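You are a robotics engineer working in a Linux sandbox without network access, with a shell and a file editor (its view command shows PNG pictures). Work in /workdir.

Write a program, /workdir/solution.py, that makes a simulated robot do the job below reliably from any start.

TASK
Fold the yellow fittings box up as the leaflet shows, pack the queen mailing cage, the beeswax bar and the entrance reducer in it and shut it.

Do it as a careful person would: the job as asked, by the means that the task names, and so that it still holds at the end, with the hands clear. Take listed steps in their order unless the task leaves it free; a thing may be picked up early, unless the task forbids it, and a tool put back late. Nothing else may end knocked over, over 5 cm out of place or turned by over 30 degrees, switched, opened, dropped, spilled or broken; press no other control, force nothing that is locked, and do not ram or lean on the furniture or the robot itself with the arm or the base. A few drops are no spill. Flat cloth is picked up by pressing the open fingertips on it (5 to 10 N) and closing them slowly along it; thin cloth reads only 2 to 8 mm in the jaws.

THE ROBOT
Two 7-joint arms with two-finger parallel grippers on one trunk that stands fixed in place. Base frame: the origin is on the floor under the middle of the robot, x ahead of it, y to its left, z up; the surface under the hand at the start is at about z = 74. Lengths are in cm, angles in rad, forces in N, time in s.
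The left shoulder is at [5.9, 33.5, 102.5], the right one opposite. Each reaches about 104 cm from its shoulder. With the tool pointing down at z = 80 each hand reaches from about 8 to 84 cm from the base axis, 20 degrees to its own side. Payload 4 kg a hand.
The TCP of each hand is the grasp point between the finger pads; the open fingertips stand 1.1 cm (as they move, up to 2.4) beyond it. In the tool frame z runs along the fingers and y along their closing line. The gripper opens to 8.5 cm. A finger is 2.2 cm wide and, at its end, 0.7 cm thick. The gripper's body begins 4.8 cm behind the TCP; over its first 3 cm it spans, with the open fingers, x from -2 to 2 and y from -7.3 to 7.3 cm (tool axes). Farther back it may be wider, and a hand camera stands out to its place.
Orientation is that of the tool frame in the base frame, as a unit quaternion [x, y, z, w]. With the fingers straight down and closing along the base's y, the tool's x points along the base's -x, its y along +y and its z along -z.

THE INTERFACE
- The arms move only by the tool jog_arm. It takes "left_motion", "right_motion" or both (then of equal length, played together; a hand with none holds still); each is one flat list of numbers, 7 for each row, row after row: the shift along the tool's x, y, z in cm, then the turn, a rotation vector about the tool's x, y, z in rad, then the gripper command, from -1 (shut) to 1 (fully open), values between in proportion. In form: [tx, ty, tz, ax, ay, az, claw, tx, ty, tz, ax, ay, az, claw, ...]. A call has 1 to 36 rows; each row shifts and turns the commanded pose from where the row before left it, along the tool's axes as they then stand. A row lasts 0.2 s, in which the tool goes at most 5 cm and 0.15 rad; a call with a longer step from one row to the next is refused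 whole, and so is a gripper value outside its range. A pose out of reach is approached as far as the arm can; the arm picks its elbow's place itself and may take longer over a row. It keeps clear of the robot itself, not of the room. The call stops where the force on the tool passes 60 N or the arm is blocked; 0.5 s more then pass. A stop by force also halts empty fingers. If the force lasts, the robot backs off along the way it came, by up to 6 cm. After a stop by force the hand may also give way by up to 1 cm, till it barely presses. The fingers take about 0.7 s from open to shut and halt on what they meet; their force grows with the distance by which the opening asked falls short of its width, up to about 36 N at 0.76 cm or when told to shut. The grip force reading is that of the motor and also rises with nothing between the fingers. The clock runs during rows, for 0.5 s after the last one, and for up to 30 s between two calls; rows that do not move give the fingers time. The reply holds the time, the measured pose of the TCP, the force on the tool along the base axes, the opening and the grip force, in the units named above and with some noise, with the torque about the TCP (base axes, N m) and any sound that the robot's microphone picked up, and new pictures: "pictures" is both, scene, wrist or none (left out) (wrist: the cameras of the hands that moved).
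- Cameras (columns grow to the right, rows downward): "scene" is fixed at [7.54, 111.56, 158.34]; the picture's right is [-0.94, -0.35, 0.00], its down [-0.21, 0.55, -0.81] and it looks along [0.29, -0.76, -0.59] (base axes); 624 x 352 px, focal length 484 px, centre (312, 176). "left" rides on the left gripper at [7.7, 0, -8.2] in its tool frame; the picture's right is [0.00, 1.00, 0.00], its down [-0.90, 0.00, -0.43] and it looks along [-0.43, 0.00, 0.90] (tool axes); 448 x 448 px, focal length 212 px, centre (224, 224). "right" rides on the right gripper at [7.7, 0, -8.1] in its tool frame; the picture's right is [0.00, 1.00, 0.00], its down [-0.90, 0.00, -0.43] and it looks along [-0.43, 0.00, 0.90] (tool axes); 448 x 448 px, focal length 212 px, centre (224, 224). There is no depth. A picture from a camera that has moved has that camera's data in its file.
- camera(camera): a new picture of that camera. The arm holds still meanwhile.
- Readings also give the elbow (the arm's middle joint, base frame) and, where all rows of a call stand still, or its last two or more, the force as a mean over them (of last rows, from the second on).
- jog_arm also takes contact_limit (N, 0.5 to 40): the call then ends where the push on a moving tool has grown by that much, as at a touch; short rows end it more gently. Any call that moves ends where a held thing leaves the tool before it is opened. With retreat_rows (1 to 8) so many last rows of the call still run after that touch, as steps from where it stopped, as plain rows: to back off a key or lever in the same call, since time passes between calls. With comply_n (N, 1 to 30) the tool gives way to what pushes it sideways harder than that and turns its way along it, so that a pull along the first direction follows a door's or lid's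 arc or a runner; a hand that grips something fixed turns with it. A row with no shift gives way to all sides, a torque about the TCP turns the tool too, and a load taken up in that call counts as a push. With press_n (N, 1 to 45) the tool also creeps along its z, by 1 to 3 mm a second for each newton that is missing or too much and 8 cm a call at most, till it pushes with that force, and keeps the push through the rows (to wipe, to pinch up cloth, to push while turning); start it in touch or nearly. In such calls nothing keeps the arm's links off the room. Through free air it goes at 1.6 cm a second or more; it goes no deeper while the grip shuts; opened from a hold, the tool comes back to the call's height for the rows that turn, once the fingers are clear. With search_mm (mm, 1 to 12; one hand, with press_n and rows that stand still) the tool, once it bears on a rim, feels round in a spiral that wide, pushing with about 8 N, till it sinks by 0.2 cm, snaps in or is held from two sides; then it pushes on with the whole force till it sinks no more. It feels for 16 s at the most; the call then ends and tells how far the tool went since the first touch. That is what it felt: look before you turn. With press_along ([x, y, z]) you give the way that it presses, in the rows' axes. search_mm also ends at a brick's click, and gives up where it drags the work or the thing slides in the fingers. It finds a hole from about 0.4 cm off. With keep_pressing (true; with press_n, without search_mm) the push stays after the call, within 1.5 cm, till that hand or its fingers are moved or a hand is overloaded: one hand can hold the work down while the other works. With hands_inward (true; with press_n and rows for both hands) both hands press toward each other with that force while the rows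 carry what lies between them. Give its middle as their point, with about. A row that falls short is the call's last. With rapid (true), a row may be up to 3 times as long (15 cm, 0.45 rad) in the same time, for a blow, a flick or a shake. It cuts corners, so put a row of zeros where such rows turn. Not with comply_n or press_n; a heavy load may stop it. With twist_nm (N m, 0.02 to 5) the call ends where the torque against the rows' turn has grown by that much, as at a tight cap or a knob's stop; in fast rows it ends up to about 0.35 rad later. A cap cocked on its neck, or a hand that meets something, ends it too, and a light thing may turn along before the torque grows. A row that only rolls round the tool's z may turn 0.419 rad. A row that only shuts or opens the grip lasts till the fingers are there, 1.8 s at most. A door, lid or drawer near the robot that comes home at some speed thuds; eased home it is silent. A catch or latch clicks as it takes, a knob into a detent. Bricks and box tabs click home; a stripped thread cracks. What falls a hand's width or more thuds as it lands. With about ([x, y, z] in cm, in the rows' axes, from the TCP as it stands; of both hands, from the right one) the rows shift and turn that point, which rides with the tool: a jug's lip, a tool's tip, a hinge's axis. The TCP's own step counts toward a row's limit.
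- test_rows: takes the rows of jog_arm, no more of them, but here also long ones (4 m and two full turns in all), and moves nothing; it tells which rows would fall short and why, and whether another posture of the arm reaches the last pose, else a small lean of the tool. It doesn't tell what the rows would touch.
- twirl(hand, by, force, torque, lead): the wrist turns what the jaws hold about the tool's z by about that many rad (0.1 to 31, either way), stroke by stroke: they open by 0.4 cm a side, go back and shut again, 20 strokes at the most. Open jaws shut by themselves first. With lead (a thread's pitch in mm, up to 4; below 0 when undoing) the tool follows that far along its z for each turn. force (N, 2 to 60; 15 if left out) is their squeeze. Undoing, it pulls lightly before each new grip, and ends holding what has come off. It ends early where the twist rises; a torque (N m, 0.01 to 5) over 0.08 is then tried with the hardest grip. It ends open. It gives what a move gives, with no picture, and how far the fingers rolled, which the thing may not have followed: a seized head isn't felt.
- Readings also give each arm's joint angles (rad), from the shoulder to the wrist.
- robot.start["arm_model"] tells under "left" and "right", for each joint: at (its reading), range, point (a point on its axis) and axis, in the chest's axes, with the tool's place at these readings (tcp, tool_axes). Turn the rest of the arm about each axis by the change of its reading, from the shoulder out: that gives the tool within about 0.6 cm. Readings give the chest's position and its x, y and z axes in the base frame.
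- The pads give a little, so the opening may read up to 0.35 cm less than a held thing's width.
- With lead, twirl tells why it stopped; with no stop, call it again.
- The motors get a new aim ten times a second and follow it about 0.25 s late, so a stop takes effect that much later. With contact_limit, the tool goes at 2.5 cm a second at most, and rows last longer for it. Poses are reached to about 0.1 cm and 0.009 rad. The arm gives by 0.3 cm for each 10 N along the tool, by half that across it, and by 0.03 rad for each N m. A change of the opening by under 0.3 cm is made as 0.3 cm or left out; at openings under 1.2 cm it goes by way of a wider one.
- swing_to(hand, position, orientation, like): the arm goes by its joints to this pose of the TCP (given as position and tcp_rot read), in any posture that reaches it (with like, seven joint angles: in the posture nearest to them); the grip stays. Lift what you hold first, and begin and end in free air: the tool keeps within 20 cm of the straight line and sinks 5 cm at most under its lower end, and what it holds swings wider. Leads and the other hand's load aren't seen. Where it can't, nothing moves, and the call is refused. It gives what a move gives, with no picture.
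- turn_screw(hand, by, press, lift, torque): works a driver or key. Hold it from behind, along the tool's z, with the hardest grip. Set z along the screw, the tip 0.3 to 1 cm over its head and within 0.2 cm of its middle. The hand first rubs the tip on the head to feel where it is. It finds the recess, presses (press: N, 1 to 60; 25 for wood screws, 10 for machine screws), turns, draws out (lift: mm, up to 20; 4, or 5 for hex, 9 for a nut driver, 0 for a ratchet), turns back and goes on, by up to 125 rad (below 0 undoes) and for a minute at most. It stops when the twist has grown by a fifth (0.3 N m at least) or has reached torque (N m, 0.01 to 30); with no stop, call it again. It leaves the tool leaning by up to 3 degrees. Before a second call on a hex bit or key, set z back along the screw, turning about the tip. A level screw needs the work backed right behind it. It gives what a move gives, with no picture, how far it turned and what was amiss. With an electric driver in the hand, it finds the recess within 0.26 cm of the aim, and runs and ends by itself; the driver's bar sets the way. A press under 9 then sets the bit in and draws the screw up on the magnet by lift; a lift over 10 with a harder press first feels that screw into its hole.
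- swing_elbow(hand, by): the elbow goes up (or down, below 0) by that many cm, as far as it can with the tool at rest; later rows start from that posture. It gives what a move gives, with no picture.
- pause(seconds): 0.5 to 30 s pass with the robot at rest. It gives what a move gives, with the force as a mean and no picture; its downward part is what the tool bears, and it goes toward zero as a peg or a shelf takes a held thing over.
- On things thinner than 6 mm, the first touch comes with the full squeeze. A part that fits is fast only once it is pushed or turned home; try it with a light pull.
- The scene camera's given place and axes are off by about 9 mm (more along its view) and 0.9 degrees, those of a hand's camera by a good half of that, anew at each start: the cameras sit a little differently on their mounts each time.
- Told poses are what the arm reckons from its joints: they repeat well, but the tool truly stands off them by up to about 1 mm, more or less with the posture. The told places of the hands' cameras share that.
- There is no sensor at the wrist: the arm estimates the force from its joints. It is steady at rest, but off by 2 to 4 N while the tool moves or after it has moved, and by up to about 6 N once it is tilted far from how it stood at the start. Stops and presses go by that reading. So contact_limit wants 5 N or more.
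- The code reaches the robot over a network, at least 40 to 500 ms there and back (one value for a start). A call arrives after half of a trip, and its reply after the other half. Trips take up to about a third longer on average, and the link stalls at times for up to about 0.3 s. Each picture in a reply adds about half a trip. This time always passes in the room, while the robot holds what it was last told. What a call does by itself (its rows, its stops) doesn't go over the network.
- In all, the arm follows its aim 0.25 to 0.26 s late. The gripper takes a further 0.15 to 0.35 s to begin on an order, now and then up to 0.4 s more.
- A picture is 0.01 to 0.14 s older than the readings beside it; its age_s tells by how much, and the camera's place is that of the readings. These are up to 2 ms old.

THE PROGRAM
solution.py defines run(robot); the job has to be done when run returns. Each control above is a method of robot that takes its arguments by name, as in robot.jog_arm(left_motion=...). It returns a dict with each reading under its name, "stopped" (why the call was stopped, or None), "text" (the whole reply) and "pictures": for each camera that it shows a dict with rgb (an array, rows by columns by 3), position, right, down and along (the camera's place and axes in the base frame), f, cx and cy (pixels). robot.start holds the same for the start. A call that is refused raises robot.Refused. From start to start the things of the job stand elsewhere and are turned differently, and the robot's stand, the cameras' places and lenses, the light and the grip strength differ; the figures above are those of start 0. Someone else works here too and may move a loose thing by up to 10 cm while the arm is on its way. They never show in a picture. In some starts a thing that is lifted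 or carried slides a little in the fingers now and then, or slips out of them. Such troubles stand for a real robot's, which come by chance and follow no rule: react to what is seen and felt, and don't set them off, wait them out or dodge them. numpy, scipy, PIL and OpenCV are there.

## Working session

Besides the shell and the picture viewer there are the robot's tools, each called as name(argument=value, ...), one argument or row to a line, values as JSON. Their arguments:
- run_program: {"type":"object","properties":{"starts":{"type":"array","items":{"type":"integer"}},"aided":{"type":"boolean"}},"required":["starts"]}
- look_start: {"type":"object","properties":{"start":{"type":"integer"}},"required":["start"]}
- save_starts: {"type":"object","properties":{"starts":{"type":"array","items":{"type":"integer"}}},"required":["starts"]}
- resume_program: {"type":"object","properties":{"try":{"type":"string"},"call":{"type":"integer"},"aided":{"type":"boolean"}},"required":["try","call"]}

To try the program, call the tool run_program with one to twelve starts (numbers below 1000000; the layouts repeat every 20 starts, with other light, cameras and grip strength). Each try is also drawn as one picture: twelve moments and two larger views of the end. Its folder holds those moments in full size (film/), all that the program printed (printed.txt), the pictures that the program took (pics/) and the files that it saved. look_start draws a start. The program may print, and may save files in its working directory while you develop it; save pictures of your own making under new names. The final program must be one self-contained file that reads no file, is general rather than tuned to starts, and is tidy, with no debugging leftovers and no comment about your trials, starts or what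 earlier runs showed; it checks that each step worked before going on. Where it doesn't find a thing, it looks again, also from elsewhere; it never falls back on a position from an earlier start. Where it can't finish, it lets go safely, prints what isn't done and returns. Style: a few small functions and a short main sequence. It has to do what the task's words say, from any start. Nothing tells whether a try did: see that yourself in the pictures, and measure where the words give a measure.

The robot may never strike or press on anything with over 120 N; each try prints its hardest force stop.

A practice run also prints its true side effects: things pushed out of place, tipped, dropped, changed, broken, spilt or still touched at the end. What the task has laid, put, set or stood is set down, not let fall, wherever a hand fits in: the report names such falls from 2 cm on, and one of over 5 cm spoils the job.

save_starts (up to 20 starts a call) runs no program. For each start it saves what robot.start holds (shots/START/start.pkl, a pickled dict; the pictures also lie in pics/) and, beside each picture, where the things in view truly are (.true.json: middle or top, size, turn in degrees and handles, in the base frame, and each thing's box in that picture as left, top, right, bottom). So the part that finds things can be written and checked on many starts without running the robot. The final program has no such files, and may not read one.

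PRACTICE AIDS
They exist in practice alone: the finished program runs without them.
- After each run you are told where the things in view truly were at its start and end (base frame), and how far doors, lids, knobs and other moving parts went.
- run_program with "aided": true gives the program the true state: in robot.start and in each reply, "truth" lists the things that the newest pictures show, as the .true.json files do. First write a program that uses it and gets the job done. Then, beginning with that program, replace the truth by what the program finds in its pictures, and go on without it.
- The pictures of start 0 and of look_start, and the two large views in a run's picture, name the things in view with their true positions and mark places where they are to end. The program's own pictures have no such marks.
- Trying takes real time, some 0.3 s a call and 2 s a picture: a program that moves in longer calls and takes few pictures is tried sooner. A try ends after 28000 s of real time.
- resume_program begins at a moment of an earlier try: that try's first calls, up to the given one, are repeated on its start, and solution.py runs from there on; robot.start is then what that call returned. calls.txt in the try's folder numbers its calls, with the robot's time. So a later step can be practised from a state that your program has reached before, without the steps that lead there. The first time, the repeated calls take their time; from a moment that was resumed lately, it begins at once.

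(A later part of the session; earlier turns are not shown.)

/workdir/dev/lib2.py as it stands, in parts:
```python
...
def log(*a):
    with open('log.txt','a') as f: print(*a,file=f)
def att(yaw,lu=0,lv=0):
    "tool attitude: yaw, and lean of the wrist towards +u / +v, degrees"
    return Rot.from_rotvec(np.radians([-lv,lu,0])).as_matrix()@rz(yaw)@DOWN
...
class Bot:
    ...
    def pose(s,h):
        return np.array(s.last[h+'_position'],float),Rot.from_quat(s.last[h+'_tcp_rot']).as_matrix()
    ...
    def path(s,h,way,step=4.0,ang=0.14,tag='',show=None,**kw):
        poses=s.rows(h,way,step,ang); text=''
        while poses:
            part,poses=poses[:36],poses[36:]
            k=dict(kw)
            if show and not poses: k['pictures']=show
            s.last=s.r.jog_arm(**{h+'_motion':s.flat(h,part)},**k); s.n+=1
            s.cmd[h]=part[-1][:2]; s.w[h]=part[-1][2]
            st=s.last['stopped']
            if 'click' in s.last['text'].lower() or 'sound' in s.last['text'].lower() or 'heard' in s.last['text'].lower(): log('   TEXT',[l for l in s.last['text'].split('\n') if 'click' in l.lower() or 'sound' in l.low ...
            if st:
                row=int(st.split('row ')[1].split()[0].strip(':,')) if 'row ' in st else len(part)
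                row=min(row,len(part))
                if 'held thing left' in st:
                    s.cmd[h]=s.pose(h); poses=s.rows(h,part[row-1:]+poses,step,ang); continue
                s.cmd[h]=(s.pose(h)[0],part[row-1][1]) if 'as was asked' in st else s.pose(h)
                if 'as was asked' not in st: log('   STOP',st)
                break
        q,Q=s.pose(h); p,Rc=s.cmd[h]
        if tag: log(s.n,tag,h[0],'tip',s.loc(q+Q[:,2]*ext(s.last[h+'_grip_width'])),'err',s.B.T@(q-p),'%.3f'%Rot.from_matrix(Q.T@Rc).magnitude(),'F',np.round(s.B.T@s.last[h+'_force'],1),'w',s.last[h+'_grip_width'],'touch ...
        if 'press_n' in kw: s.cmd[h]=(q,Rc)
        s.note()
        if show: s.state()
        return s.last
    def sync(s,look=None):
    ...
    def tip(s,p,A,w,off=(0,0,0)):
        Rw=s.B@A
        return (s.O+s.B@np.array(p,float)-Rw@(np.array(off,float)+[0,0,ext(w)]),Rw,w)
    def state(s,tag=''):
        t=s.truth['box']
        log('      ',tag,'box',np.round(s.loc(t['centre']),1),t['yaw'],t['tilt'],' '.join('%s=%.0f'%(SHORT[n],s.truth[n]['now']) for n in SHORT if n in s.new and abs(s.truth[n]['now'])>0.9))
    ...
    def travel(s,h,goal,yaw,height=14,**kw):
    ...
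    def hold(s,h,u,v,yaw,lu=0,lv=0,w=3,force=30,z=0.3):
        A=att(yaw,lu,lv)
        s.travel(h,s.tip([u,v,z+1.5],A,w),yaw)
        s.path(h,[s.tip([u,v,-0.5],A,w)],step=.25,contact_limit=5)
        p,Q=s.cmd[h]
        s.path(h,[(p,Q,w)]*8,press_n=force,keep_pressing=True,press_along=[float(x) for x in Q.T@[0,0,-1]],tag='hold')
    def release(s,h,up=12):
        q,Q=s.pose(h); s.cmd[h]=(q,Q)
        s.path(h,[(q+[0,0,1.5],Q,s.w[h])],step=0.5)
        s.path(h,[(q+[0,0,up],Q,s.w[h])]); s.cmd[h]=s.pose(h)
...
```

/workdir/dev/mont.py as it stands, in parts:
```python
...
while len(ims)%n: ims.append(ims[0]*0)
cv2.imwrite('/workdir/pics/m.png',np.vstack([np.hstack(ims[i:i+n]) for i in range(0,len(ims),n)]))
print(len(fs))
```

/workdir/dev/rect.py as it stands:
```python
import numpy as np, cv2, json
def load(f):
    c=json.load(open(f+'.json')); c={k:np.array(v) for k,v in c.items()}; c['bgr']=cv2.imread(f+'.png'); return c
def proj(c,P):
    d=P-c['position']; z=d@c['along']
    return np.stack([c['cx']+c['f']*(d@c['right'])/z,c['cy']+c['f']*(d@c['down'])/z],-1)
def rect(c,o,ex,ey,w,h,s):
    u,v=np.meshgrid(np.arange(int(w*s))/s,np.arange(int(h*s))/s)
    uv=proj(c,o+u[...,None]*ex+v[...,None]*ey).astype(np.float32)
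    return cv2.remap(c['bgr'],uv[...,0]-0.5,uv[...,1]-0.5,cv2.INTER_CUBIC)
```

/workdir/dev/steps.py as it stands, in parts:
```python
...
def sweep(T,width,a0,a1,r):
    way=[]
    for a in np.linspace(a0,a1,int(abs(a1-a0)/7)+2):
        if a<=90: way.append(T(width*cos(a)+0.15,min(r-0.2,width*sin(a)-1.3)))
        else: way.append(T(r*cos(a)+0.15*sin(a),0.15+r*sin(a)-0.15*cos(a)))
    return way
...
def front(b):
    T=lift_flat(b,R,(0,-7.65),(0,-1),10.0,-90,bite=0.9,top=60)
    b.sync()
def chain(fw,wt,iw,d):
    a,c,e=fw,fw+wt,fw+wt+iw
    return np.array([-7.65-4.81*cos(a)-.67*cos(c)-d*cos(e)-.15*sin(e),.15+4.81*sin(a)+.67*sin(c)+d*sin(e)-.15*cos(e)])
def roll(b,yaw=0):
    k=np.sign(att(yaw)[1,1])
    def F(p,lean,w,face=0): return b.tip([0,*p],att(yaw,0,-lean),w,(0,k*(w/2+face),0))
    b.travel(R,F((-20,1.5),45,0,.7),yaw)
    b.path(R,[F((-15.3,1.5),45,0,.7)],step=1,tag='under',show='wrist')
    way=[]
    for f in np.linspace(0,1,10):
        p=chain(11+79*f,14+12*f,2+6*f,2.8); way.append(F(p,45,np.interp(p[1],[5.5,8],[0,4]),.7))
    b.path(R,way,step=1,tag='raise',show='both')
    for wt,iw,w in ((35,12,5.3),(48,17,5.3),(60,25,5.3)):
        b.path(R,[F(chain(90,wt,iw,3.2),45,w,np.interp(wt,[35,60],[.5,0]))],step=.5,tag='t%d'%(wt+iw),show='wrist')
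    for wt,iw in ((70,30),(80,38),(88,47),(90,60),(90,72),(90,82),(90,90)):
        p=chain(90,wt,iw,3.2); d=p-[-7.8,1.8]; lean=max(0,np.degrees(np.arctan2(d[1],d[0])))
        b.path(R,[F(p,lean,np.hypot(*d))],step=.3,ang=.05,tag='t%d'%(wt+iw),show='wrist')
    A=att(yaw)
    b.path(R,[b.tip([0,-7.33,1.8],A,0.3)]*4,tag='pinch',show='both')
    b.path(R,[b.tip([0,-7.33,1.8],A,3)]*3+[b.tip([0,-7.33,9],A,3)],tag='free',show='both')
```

View /workdir/runs/016_start4/film.png

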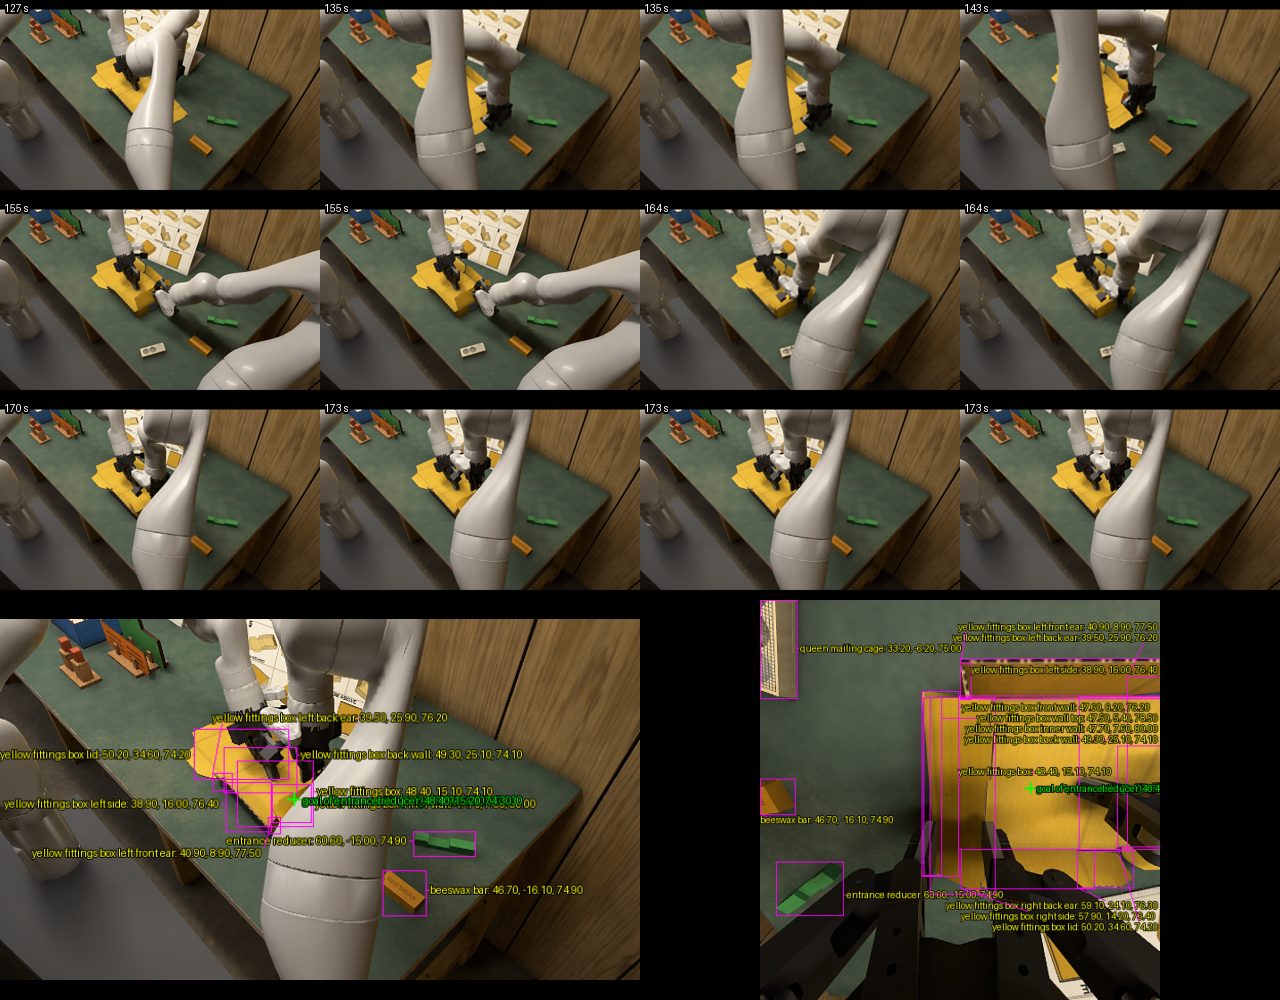

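```bash
cd /workdir; cat > dev/fk.py <<'E'
import numpy as np, pickle
from scipy.spatial.transform import Rotation as Rot
np.set_printoptions(precision=2, suppress=True, linewidth=160)
def fk(S,h,q):
    m=S['arm_model'][h]; J=m['joints'] if 'joints' in m else m
    Rm=np.eye(3); t=np.zeros(3); pts=[]
    for j,qq in zip(J,q):
        p=Rm@np.array(j['point'])+t; a=Rm@np.array(j['axis']); pts.append(p)
        Q=Rot.from_rotvec(a*(qq-j['at'])).as_matrix(); Rm=Q@Rm; t=Q@(t-p)+p
    pts.append(Rm@np.array(m['tcp'])+t)
    return np.array(pts)+S['chest position'],Rm
if __name__=='__main__':
    S=pickle.load(open('shots/4/start.pkl','rb'))
    print(S['arm_model']['right']); print(S['chest position'])
    print(fk(S,'right',[-0.476, 0.81, -0.956, 2.019, -0.173, 0.316, 2.918])[0])
    print(fk(S,'right',S['right_joint angles'])[0], S['right_elbow'])
E
python3 dev/fk.py; grep -n "" runs/016_start4/calls.txt | sed -n 72,80p | cut -c1-200
```

```text
{'at': [-0.37263, 0.5976, -1.04353, 1.51879, 0.52447, 1.32767, 2.41798], 'range': [[-3.05433, 3.05433], [-2.19911, 2.19911], [-3.05433, 3.05433], [0.03491, 2.53073], [-3.05433, 3.05433], [-2.04204, 2.04204], [-3.05433, 3.05433]], 'point': [[6.0, -33.0, -12.84], [5.8, -33.5, 0.0], [16.6, -38.4, 17.39], [27.32, -42.25, 35.09], [42.19, -28.4, 30.41], [49.89, -21.59, 27.87], [49.89, -21.56, 11.12]], 'axis': [[0.0, 0.0, 1.0], [0.364, 0.9314, 0.0], [-0.5241, 0.2048, -0.8267], [-0.4823, 0.7287, 0.4863], [-0.7282, -0.642, 0.2398], [-0.6613, 0.7501, 0.0001], [-0.0007, -0.0008, 1.0]], 'slides': [False, False, False, False, False, False, False], 'tcp': [49.9, -21.55, -3.08], 'tool_axes': [[-1.0, 0.0011, -0.0007], [0.0011, 1.0, 0.0008], [0.0007, 0.0008, -1.0]]}
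[0.0, -0.01, 102.49]
72:72 170.3 s jog_arm
73:73 173.2 s jog_armTraceback (most recent call last):
  File "/workdir/dev/fk.py", line 15, in <module>
    print(fk(S,'right',[-0.476, 0.81, -0.956, 2.019, -0.173, 0.316, 2.918])[0])
          ~~^^^^^^^^^^^^^^^^^^^^^^^^^^^^^^^^^^^^^^^^^^^^^^^^^^^^^^^^^^^^^^^
  File "/workdir/dev/fk.py", line 8, in fk
    p=Rm@np.array(j['point'])+t; a=Rm@np.array(j['axis']); pts.append(p)
                  ~^^^^^^^^^
TypeError: string indices must be integers, not 'str'
```

View /workdir/pics/scenes0.png

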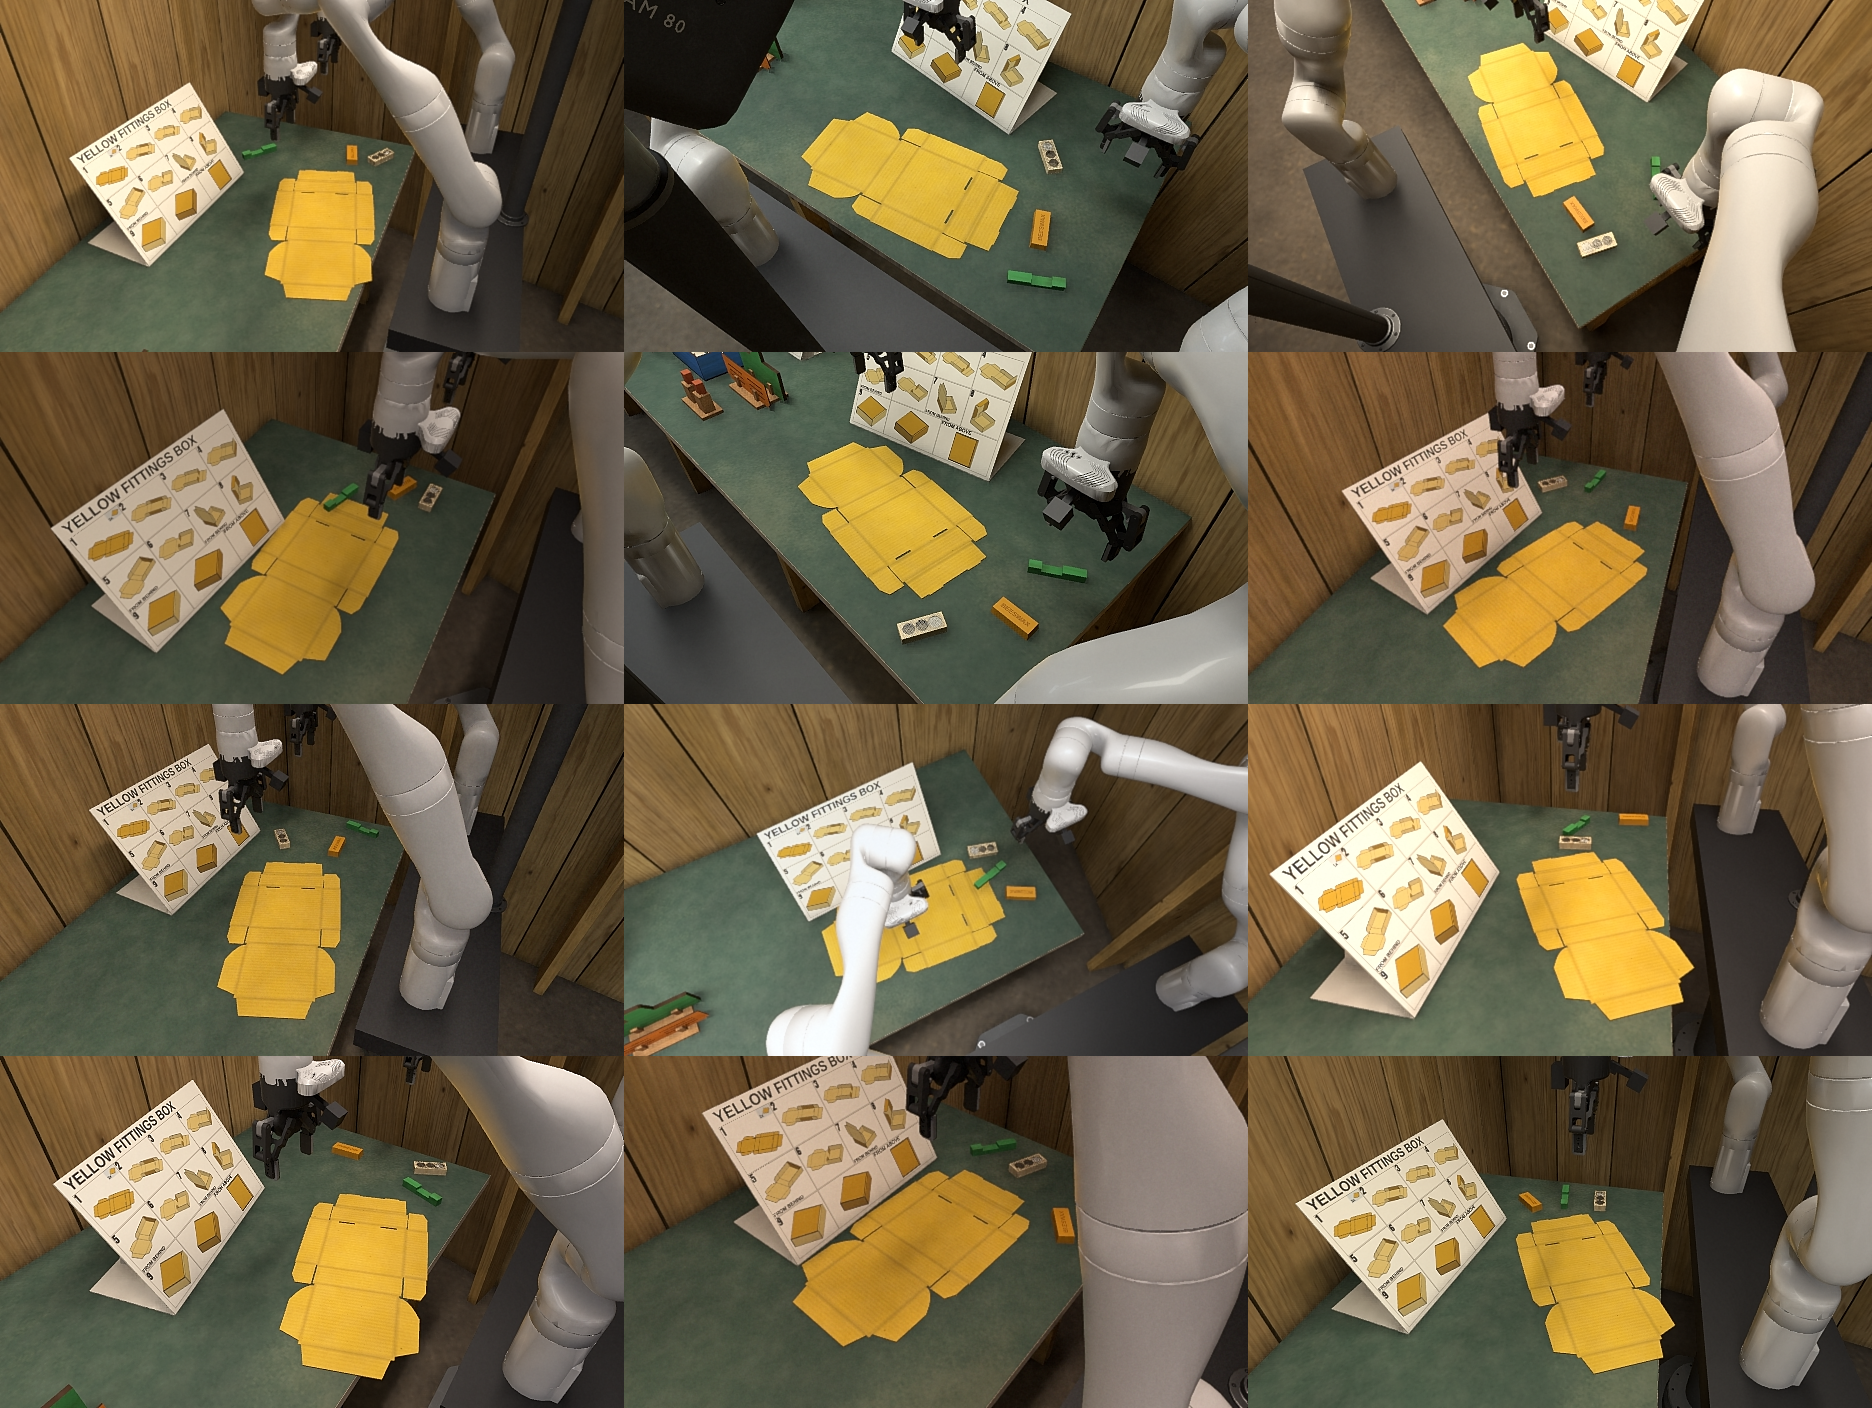

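```bash
cd /workdir; cat > dev/fk.py <<'E'
import numpy as np, pickle
from scipy.spatial.transform import Rotation as Rot
np.set_printoptions(precision=2, suppress=True, linewidth=160)
def fk(S,h,q):
    m=S['arm_model'][h]
    Rm=np.eye(3); t=np.zeros(3); pts=[]
    for p,a,q0,qq in zip(m['point'],m['axis'],m['at'],q):
        p=Rm@np.array(p)+t; a=Rm@np.array(a); pts.append(p)
        Q=Rot.from_rotvec(a*(qq-q0)).as_matrix(); Rm=Q@Rm; t=Q@(t-p)+p
    pts.append(Rm@np.array(m['tcp'])+t)
    return np.array(pts)+S['chest position'],Rm@np.array(m['tool_axes']).T
if __name__=='__main__':
    S=pickle.load(open('shots/4/start.pkl','rb'))
    print(fk(S,'right',[-0.476, 0.81, -0.956, 2.019, -0.173, 0.316, 2.918])[0])
    print(fk(S,'right',S['right_joint angles'])[0], S['right_elbow'])
    for i in range(20):
        S=pickle.load(open('shots/%d/start.pkl'%i,'rb')); print(i,S['right_elbow'],S['right_position'],S['left_elbow'],S['left_position'])
E
python3 dev/fk.py
```

```text
[[  6.   -33.01  89.65]
 [  5.75 -33.49 102.49]
 [ 19.01 -41.03 116.99]
 [ 32.4  -47.53 131.87]
 [ 40.11 -33.82 118.18]
 [ 44.1  -27.09 111.04]
 [ 45.29 -15.97  98.58]
 [ 46.31  -6.55  88.  ]]
[[  6.   -33.01  89.65]
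 [  5.8  -33.51 102.49]
 [ 16.59 -38.4  119.89]
 [ 27.31 -42.24 137.59]
 [ 42.17 -28.38 132.94]
 [ 49.87 -21.56 130.41]
 [ 49.89 -21.54 113.66]
 [ 49.92 -21.53  99.46]] [27.31, -42.3, 137.6]
0 [27.3, -36.02, 138.61] [51.61, -16.96, 101.54] [28.9, 37.9, 137.4] [51.5, 17.31, 98.87]
1 [27.09, -42.9, 137.49] [49.5, -22.5, 97.98] [26.92, 36.5, 138.9] [51.23, 18.08, 100.89]
2 [28.4, -36.8, 137.89] [51.4, -17.8, 97.21] [23.8, 24.7, 139.71] [51.68, 35.56, 98.85]
3 [23.59, -52.21, 135.5] [45.54, -29.7, 102.74] [22.09, 31.2, 141.3] [44.81, 10.44, 103.86]
4 [27.31, -42.3, 137.6] [49.88, -21.58, 99.41] [28.31, 47.0, 135.42] [53.28, 28.05, 101.54]
5 [24.59, -42.61, 139.0] [48.71, -24.08, 100.04] [25.01, 36.09, 139.9] [50.64, 19.62, 101.43]
6 [28.08, -34.79, 138.2] [52.08, -15.34, 101.08] [24.42, 40.4, 139.57] [49.22, 23.23, 100.02]
7 [29.1, -33.8, 137.61] [52.54, -13.76, 100.38] [24.01, 43.82, 138.91] [48.32, 24.86, 101.77]
8 [28.1, -47.5, 135.2] [54.34, -31.25, 98.32] [21.5, 31.52, 141.59] [44.6, 11.09, 104.33]
9 [28.79, -35.99, 137.71] [51.81, -16.51, 97.76] [24.51, 52.19, 135.12] [51.31, 36.02, 100.76]
10 [32.39, -19.48, 132.3] [58.37, -36.85, 97.28] [19.71, 30.3, 142.2] [44.52, 11.48, 106.85]
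11 [26.8, -41.69, 138.01] [49.82, -21.48, 100.21] [15.79, 34.61, 143.4] [42.19, 18.26, 107.48]
12 [21.68, -31.29, 141.5] [44.79, -10.52, 105.47] [21.9, 29.41, 141.31] [49.97, 37.9, 98.96]
13 [24.1, -43.81, 138.9] [48.65, -24.2, 106.51] [24.59, 36.8, 140.01] [50.12, 21.02, 99.54]
14 [26.9, -35.2, 138.91] [51.64, -16.89, 101.6] [24.62, 23.48, 139.0] [52.98, 33.51, 98.95]
15 [17.9, -42.9, 141.61] [45.84, -29.21, 106.12] [24.41, 38.09, 140.02] [50.22, 20.73, 104.43]
16 [27.99, -34.7, 138.28] [52.16, -15.24, 101.65] [22.6, 47.0, 138.5] [49.28, 30.4, 108.09]
17 [25.02, -47.09, 137.3] [47.67, -26.15, 100.4] [29.21, 33.9, 137.6] [52.61, 13.56, 101.83]
18 [26.11, -39.49, 138.91] [50.17, -20.91, 99.8] [20.5, 41.6, 141.11] [47.69, 25.97, 108.13]
19 [25.0, -40.99, 139.18] [49.76, -21.82, 105.23] [27.6, 32.92, 138.6] [52.42, 14.36, 101.71]
```

```bash
cd /workdir; python3 - <<'E'
import json,numpy as np,cv2,sys
sys.path.insert(0,'dev')
from rect import *
for i in range(20):
    c=json.load(open('shots/%d/pics/000_scene.json'%i)); print(i,np.round(c['position'],0),np.round(c['along'],2))
ims=[]
for i in (7,0,6,8):
    c=load('shots/%d/pics/000_scene'%i); im=cv2.resize(c['bgr'],None,fx=1.5,fy=1.5,interpolation=cv2.INTER_CUBIC); im=np.clip(im*1.5,0,255).astype(np.uint8)
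    for y in range(-90,-19,10):
        P=proj(c,np.array([[x,y,0.] for x in (-60,100)]))*1.5
        cv2.line(im,tuple(P[0].astype(int)),tuple(P[1].astype(int)),(255,255,0),1)
        q=proj(c,np.array([10,y,0.]))*1.5; cv2.putText(im,str(y),tuple(q.astype(int)),0,.4,(255,255,255))
    for x in range(-40,61,20):
        P=proj(c,np.array([[x,y,0.] for y in (-90,-20)]))*1.5
        cv2.line(im,tuple(P[0].astype(int)),tuple(P[1].astype(int)),(0,255,255),1); cv2.putText(im,str(x),tuple(P[1].astype(int)),0,.4,(255,255,255))
    ims.append(im)
cv2.imwrite('pics/m.png',np.vstack([np.hstack(ims[:2]),np.hstack(ims[2:])]))
E
```

```text
0 [  8. 112. 158.] [ 0.29 -0.76 -0.59]
1 [ -8. -22. 161.] [ 0.45  0.3  -0.84]
2 [ 21. -28. 163.] [ 0.25  0.4  -0.88]
3 [ 29.  64. 154.] [ 0.34 -0.59 -0.74]
4 [  4. -41. 151.] [ 0.47  0.5  -0.73]
5 [ 20.  81. 144.] [ 0.27 -0.72 -0.63]
6 [ 10.  83. 142.] [ 0.28 -0.7  -0.66]
7 [ 12.  34. 201.] [ 0.35 -0.18 -0.92]
8 [ 34.  80. 133.] [ 0.14 -0.8  -0.59]
9 [ 13.  85. 139.] [ 0.43 -0.61 -0.66]
10 [ 10.  58. 142.] [ 0.46 -0.55 -0.7 ]
11 [ 32.  81. 134.] [ 0.18 -0.79 -0.59]
12 [ 20.   2. 175.] [ 0.15  0.07 -0.99]
13 [ 12.  79. 137.] [ 0.46 -0.64 -0.61]
14 [ -4. 102. 159.] [ 0.45 -0.68 -0.59]
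15 [  9. -33. 162.] [ 0.4   0.36 -0.84]
16 [ 11. -43. 148.] [ 0.28  0.68 -0.68]
17 [ 25. 107. 165.] [ 0.26 -0.74 -0.62]
18 [  1. -40. 146.] [ 0.51  0.53 -0.68]
19 [ 18.  79. 132.] [ 0.38 -0.74 -0.56]
```

View /workdir/pics/m.png

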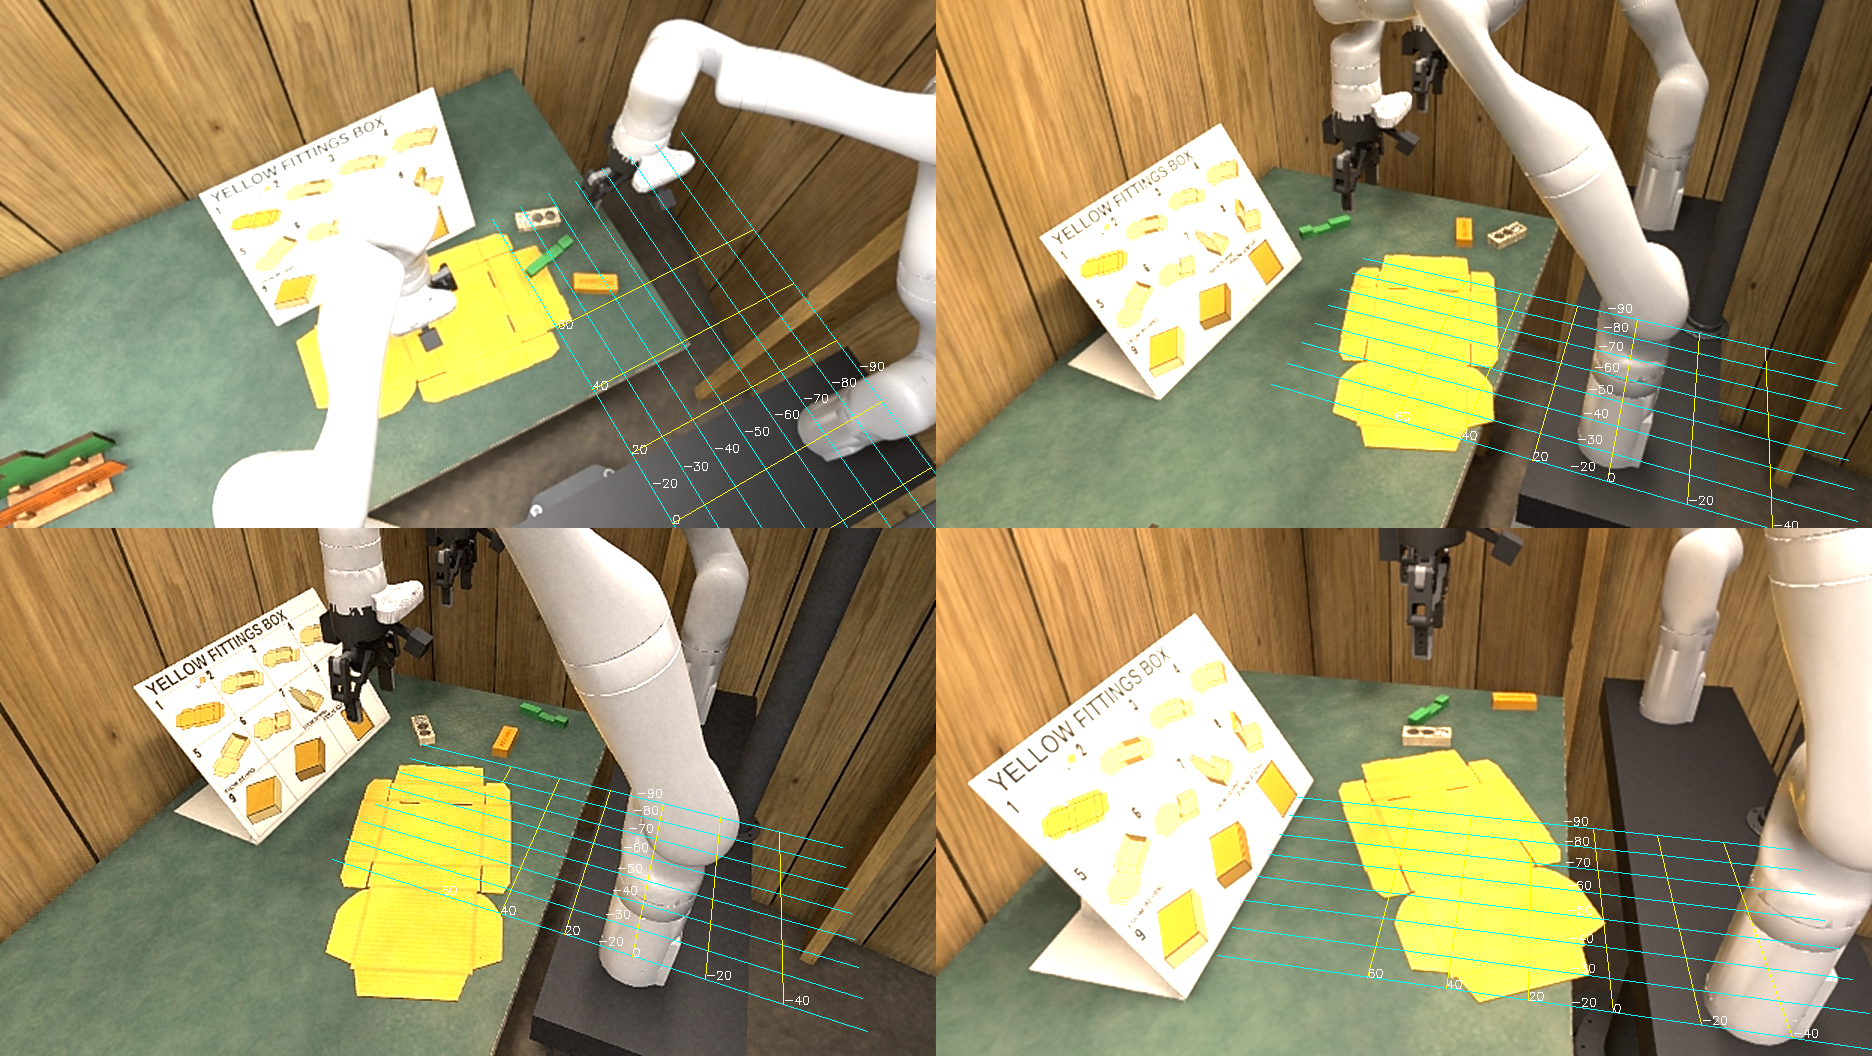

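```bash
cd /workdir; python3 - <<'E'
s=open('dev/lib2.py').read()
s=s.replace("""'touch' if s.last['stopped'] else '')""","""'touch' if s.last['stopped'] else '','elb',np.round(s.last[h+'_elbow']))""")
s=s.replace("""    def release(s,h,up=12):""","""    def press(s,h,p,A,w,off=(0,0,0),force=30):
        s.path(h,[s.tip(p,A,w,off)],step=.25,contact_limit=5)
        p,Q=s.cmd[h]
        s.path(h,[(p,Q,w)]*8,press_n=force,keep_pressing=True,press_along=[float(x) for x in Q.T@[0,0,-1]],tag='hold')
    def elbow(s,h,by=10):
        e=s.last[h+'_elbow']; s.last=s.r.swing_elbow(hand=h,by=by); s.cmd[h]=s.pose(h); log('  elbow',h,e,s.last[h+'_elbow'],s.last[h+'_joint angles'])
    def release(s,h,up=12):""")
open('dev/lib2.py','w').write(s)
s=open('dev/steps.py').read()
i=s.index('def roll(b')
s=s[:i]+'''def block(b):
    A=att(90,0,60); off=(-1.1,0,0)
    b.travel(L,b.tip([0,-3,1.5],A,8.5,off),90,tag='over')
    b.path(L,[b.tip([0,-5.8,0.8],A,8.5,off)],step=1,tag='in',show='both')
    b.press(L,[0,-5.8,-0.5],A,8.5,off)
    b.sync(L); b.state()
def roll(b,yaw=0,lam=40):
    k=np.sign(att(yaw)[1,1])
    def F(p,lean,w,face=0): return b.tip([0,*p],att(yaw,0,-lean),w,(0,k*(w/2+face),0))
    b.travel(R,F((-12,16),0,0,.7),yaw,tag='above'); b.elbow(R)
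    b.path(R,[F((-14,12),lam,0,.7)],tag='lean'); b.elbow(R)
    b.path(R,[F((-19.5,9),lam,0,.7),F((-19,1.4),lam,0,.7)],tag='down')
    b.path(R,[F((-15.3,1.4),lam,0,.7)],step=1,tag='under',show='wrist')
    way=[]
    for f in np.linspace(0,1,10):
        p=chain(11+72*f,12+8*f,1+4*f,3.0); way.append(F(p,lam,np.interp(p[1],[5,8],[0,5.35]),.7))
    b.path(R,way,step=1,tag='raise',show='both')
    for p,face in (((-6.0,7.9),.6),((-5.4,6.9),.3),((-4.9,5.9),0),((-3.7,5.9),0)):
        b.path(R,[F(p,lam,5.35,face)],step=.4,tag='p',show='both')
    q,Q=b.pose(L); b.cmd[L]=(q,Q)
    b.path(L,[(q+[0,0,.3],Q,8.5),(q+b.B@[0,6,1],Q,8.5),(q+b.B@[0,12,6],Q,8.5)],step=1,show='both',tag='out')
    for wt,iw in ((75,25),(82,36),(88,47),(90,60),(90,72),(90,82),(90,90)):
        p=chain(90,wt,iw,3.2); d=p-[-7.8,min(2.4,p[1])]; lean=max(0,np.degrees(np.arctan2(d[1],d[0])))
        b.path(R,[F(p,lean,np.hypot(*d))],step=.3,ang=.05,tag='t%d'%(wt+iw),show='wrist')
    A=att(yaw)
    b.path(R,[b.tip([0,-7.33,1.8],A,0.3)]*4,tag='pinch',show='both')
    b.path(R,[b.tip([0,-7.33,1.8],A,3)]*3+[b.tip([0,-7.33,9],A,3)],tag='free',show='both')
'''
open('dev/steps.py','w').write(s)
E
dev/mk <<'E'
def run(robot):
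    b=Bot(robot); b.sync(R); b.release(L); block(b)
    front(b); roll(b)
E
```

```text
(no output)
```

resume_program(
  try="013_start4",
  call=51,
  aided=true,
)

```text
start 4: the program ran to its end; ended at 196 s after 35 calls; force stops 0; side effects: none; picture: runs/017_start4/film.png
truly, at the start (base frame, cm): yellow fittings box middle [47.4, 15.6, 74.1], turned -6.0 degrees; queen mailing cage middle [33.2, -6.2, 75.0], turned -26.0 degrees; yellow fittings box inside top [47.5, 15.8, 74.3], turned -6.0 degrees; beeswax bar middle [46.7, -16.1, 74.9], turned -89.0 degrees; entrance reducer middle [60.6, -15.0, 74.9], turned -58.0 degrees; yellow fittings box back wall middle [48.4, 25.6, 74.1], turned to -0.0 degrees (shut 90.0, open 0.0); yellow fittings box right back ear middle [59.4, 24.5, 74.1], turned to 0.0 degrees (shut 90.0, open 0.0); yellow fittings box lid middle [49.4, 35.1, 74.1], turned to 0.0 degrees (shut 90.0, open 0.0); yellow fittings box right lid wing middle [59.4, 34.5, 74.1], turned to 0.0 degrees (shut 90.0, open 0.0); fittings box leaflet middle [75.2, 34.6, 87.3], turned -77.0 degrees; yellow fittings box right side middle [58.5, 14.5, 74.1], turned to 0.0 degrees (shut 90.0, open 0.0); yellow fittings box left back ear middle [37.4, 26.7, 74.1], turned to 0.0 degrees (shut 90.0, open 0.0); yellow fittings box left lid wing middle [39.4, 36.4, 74.1], turned to 0.0 degrees (shut 90.0, open 0.0); yellow fittings box lid flap middle [50.3, 44.2, 74.1], turned to 0.0 degrees (shut 90.0, open 0.0); yellow fittings box inner wall middle [45.9, 0.2, 74.1], turned to 0.0 degrees (shut 90.0, open 0.0); yellow fittings box left side middle [36.4, 16.7, 74.1], turned to 0.0 degrees (shut 90.0, open 0.0)
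truly, at the end (base frame, cm): yellow fittings box middle [48.4, 27.7, 74.2], turned -3.0 degrees; queen mailing cage middle [33.2, -6.2, 75.0], turned -26.0 degrees; yellow fittings box inside top [48.5, 27.8, 74.3], turned -3.0 degrees; beeswax bar middle [46.7, -16.1, 74.9], turned -89.0 degrees; entrance reducer middle [60.6, -15.0, 74.9], turned -58.0 degrees; yellow fittings box front wall middle [48.0, 18.1, 75.6], turned to 36.9 degrees (shut 90.0, open 0.0); yellow fittings box wall top middle [47.9, 16.0, 77.3], turned to 11.5 degrees (shut 90.0, open 0.0); yellow fittings box inner wall middle [47.8, 14.7, 79.7], turned to 14.4 degrees (shut 90.0, open 0.0); yellow fittings box right front ear middle [54.8, 19.5, 77.4], turned to 78.6 degrees (shut 90.0, open 0.0); yellow fittings box left front ear middle [41.3, 20.2, 77.4], turned to 79.8 degrees (shut 90.0, open 0.0); yellow fittings box right side middle [57.9, 27.2, 76.4], turned to 70.8 degrees (shut 90.0, open 0.0); yellow fittings box left side middle [39.0, 28.1, 76.4], turned to 69.3 degrees (shut 90.0, open 0.0); yellow fittings box back wall middle [48.9, 37.7, 74.2], turned to -0.0 degrees (shut 90.0, open 0.0); yellow fittings box left back ear middle [39.0, 38.1, 76.2], turned to -10.5 degrees (shut 90.0, open 0.0); yellow fittings box lid middle [49.4, 47.3, 74.2], turned to 0.0 degrees (shut 90.0, open 0.0); fittings box leaflet middle [75.3, 34.6, 87.3], turned -77.0 degrees
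truly, parts that move: yellow fittings box back wall turns from 90 (shut) to 0 (open) degrees: -0 at the start, -0 to 0.3 on the way, -0 at the end; yellow fittings box right back ear turns from 90 (shut) to 0 (open) degrees: 0 at the start, -7.5 to 0 on the way, -7.4 at the end; yellow fittings box lid turns from 90 (shut) to 0 (open) degrees: 0 at the start, -0.3 to 0 on the way, 0 at the end; yellow fittings box right lid wing turns from 90 (shut) to 0 (open) degrees: 0 at the start, 0 to 0 on the way, 0 at the end; yellow fittings box right side turns from 90 (shut) to 0 (open) degrees: 0 at the start, 0 to 71.3 on the way, 70.8 at the end; yellow fittings box left back ear turns from 90 (shut) to 0 (open) degrees: 0 at the start, -11.2 to 0 on the way, -10.5 at the end; yellow fittings box left lid wing turns from 90 (shut) to 0 (open) degrees: 0 at the start, 0 to 0 on the way, 0 at the end; yellow fittings box lid flap turns from 90 (shut) to 0 (open) degrees: 0 at the start, 0 to 0 on the way, 0 at the end
```

```bash
cd /workdir; dev/l
```

```text
  sync [48.31 15.2  74.  ] -5.4 6
3 over l tip [ 0.01 -3.59  2.47] err [ 0.01 -0.02  0.02] 0.007 F [-1.6  3.4  0.1] w 8.47  elb [ 35.  63. 107.]
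4 in l tip [ 0.01 -6.33  1.73] err [ 0.01  0.03 -0.02] 0.006 F [-2.   5.5 -0.4] w 8.47  elb [ 37.  61. 106.]
        box [-0.2 -0.1  0.1] -5.0 0 nS=68 fS=71 nFE=93 fFE=92 nBE=-11 fBE=-8
6 hold l tip [ 0.03 -6.32  1.23] err [ 0.01 -0.01 -0.09] 0.013 F [-4.5  7.9 28.6] w 8.57  elb [ 37.  61. 105.]
  sync [48.07 15.13 74.  ] -5.5 6
        box [ 0.  -0.   0.1] -5.0 0 nS=68 fS=71 nFE=93 fFE=92 nBE=-11 fBE=-7
8 table r tip [  0.01 -19.73   0.02] err [0. 0. 0.] 0.002 F [-0.1 -2.  -0.4] w 3.0 touch elb [ 25.  -7. 130.]
9 bite r tip [ -0.03 -18.83   0.04] err [-0.01 -0.94  0.02] 0.018 F [ -2.6 -14.5   3.2] w 3.04  elb [ 24.  -6. 129.]
10 lift r tip [ -0.03 -13.67   8.23] err [-0.02 -0.2   0.03] 0.004 F [ 0.5 -3.9  1.5] w 3.0  elb [ 21.  -7. 132.]
        box [ 0.  -0.   0.1] -5.0 0 nS=68 fS=71 nFE=93 fFE=92 nBE=-11 fBE=-7 FW=12 WT=10
  sync [48.09 15.12 74.  ] -5.2 6
12 above r tip [  0.01 -12.7   16.06] err [ 0.01 -0.01  0.06] 0.004 F [ 1.  -0.7 -0.6] w 0.0  elb [ 23. -14. 136.]
  elbow right [23.02, -13.7, 135.8] [23.02, -13.7, 135.8] [0.871, 0.653, 0.283, 1.347, -0.185, 1.164, 2.475]
13 lean r tip [ -0.02 -14.49  11.57] err [-0.01  0.05  0.03] 0.009 F [ 0.5  1.5 -0.1] w 0.0  elb [ 34. -40. 133.]
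  elbow right [33.8, -39.9, 133.29] [33.89, -39.91, 133.21] [-0.218, 0.763, -0.791, 1.943, -0.37, 0.318, 3.06]
14 down r tip [  0.01 -19.48   0.91] err [ 0.    0.04 -0.04] 0.006 F [0.9 0.4 0.2] w 0.0  elb [ 40. -47. 123.]
15 under r tip [  0.04 -15.79   0.98] err [0.03 0.04 0.03] 0.004 F [-0.2 -1.3  0.6] w 0.0  elb [ 41. -43. 123.]
        box [ 0.  -0.   0.1] -5.0 0 nS=68 fS=71 nFE=93 fFE=92 nBE=-11 fBE=-7 FW=18 WT=13 IW=1
16 raise r tip [ 0.05 -9.93  6.36] err [ 0.03 -0.05  0.06] 0.007 F [ 1.5 -2.2  1. ] w 5.32  elb [ 40. -38. 127.]
        box [ 0.  -0.   0.1] -5.0 0 nS=68 fS=71 nFE=93 fFE=92 nBE=-11 fBE=-7 FW=81 WT=22 IW=6
17 p r tip [ 0.05 -8.59  5.9 ] err [ 0.04 -0.08  0.1 ] 0.006 F [-0.6 -4.3  4. ] w 5.36  elb [ 40. -36. 127.]
        box [ 0.  -0.   0.1] -5.0 0 nS=68 fS=71 nFE=96 fFE=95 nBE=-11 fBE=-7 FW=90 WT=23 IW=8
18 p r tip [ 0.07 -7.83  5.6 ] err [ 0.05 -0.14  0.56] 0.013 F [-0.9 -5.3 10.4] w 5.6  elb [ 41. -36. 126.]
        box [ 0.  -0.   0.1] -5.0 0 nS=69 fS=71 nFE=96 fFE=95 nBE=-11 fBE=-7 FW=87 WT=29 IW=19
19 p r tip [ 0.09 -6.92  5.29] err [0.09 0.08 0.98] 0.026 F [-1.5 -3.8 15.4] w 5.93  elb [ 41. -36. 126.]
        box [ 0.  -0.   0.1] -5.0 0 nS=69 fS=71 nFE=96 fFE=94 nBE=-11 fBE=-7 FW=85 WT=27 IW=35
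20 p r tip [ 0.14 -6.06  4.79] err [ 0.13 -0.2   0.48] 0.005 F [-0.4 -7.2  9.4] w 6.12  elb [ 41. -34. 126.]
        box [ 0.  -0.   0.1] -5.0 0 nS=69 fS=71 nFE=95 fFE=94 nBE=-11 fBE=-7 FW=86 WT=25 IW=32
22 out l tip [0.28 5.75 7.17] err [ 0.02  0.01 -0.04] 0.003 F [-1.5  1.8 -1.7] w 8.47  elb [ 30.  67. 110.]
        box [-0.1  7.7  0.2] -5.0 0 nS=69 fS=71 nFE=80 fFE=79 nBE=-10 fBE=-7 FW=55 WT=14 IW=17
23 t100 r tip [ 0.1  -5.88  3.55] err [ 0.1  -0.08 -0.03] 0.008 F [ 0.6 -0.4 -0.1] w 4.64  elb [ 38. -28. 129.]
        box [-0.2  8.3  0.2] -5.0 0 nS=69 fS=71 nFE=80 fFE=79 nBE=-10 fBE=-7 FW=50 WT=13 IW=16
24 t118 r tip [ 0.15 -5.95  3.06] err [ 0.15 -0.03  0.01] 0.009 F [ 0.9 -0.8  1.3] w 3.91  elb [ 36. -22. 130.]
        box [-0.4  9.5  0.1] -4.0 0 nS=69 fS=71 nFE=80 fFE=79 nBE=-10 fBE=-7 FW=43 WT=14 IW=16
25 t135 r tip [ 0.1  -6.3   2.62] err [ 0.1  -0.11 -0.  ] 0.010 F [ 1.6 -1.4 -0.3] w 3.25  elb [ 34. -16. 129.]
        box [-0.6 11.4  0.1] -3.0 0 nS=69 fS=71 nFE=80 fFE=79 nBE=-10 fBE=-7 FW=36 WT=12 IW=15
26 t150 r tip [ 0.07 -6.54  2.36] err [ 0.07 -0.03  0.1 ] 0.007 F [ 1.4 -1.7  0.2] w 2.53  elb [ 33. -13. 128.]
        box [-0.8 12.5  0.2] -3.0 0 nS=69 fS=71 nFE=80 fFE=79 nBE=-10 fBE=-7 FW=32 WT=12 IW=14
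27 t162 r tip [ 0.08 -6.81  1.98] err [ 0.08 -0.    0.02] 0.007 F [ 1.  -1.1 -0.2] w 1.92  elb [ 33. -13. 128.]
        box [-0.8 12.6  0.2] -3.0 0 nS=69 fS=71 nFE=80 fFE=79 nBE=-10 fBE=-7 FW=37 WT=12 IW=14
28 t172 r tip [ 0.1  -7.12  1.85] err [ 0.1  -0.04  0.04] 0.007 F [ 0.2 -1.3 -0.3] w 1.44  elb [ 33. -13. 128.]
        box [-0.8 12.6  0.2] -3.0 0 nS=69 fS=71 nFE=80 fFE=79 nBE=-10 fBE=-7 FW=37 WT=12 IW=14
29 t180 r tip [ 0.06 -7.34  1.79] err [ 0.06 -0.03  0.03] 0.007 F [ 0.9 -2.   0.1] w 1.04  elb [ 33. -13. 128.]
        box [-0.8 12.6  0.2] -3.0 0 nS=69 fS=71 nFE=80 fFE=79 nBE=-10 fBE=-7 FW=37 WT=12 IW=14
30 pinch r tip [ 0.06 -7.34  1.81] err [ 0.06 -0.02  0.  ] 0.007 F [ 1.2 -2.  -0.2] w 0.25  elb [ 33. -13. 128.]
        box [-0.8 12.6  0.2] -3.0 0 nS=69 fS=71 nFE=80 fFE=79 nBE=-10 FW=37 WT=12 IW=14
31 free r tip [ 0.06 -7.41  9.03] err [ 0.06 -0.1   0.03] 0.009 F [ 0.8 -1.1 -1.4] w 3.04  elb [ 31. -15. 131.]
        box [-0.8 12.6  0.2] -3.0 0 nS=69 fS=71 nFE=80 fFE=79 nBE=-10 FW=37 WT=12 IW=14
```

```bash
cd /workdir; dev/mk <<'E'
def run(robot):
    b=Bot(robot); b.sync(R)
    s=-1; folder,holder=R,L; yaw=0; w=3
    b.hold(holder,-s*5.5,0,180)
    b.sync(L)
    hinge=np.array([s*8.65,0,0.]); out=np.array([s,0,0.]); A=att(yaw); off=(-1.1*np.sign(A[:,0]@out),0,0)
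    T=lambda r,z:b.tip(hinge+out*r+[0,0,z],A,w,off)
    b.travel(folder,T(3,3.3),yaw)
    b.path(folder,sweep(T,4.8,75,125,3.8),tag='over',show='wrist')
    for r,z in ((-3.2,2.8),(-4,2.2),(-4.6,1.6),(-4.8,1.0),(-4.9,0.4),(-5,-0.2),(-5,-0.7)):
        b.path(folder,[T(r,z)],step=.3,tag='press',show='wrist')
    b.path(folder,[T(-4.5,2),T(-3,3.2)]+sweep(T,4.8,125,60,3.8)+[T(5,3.3),T(5,9)],show='both')
    b.release(holder)
E
```

```text
(no output)
```

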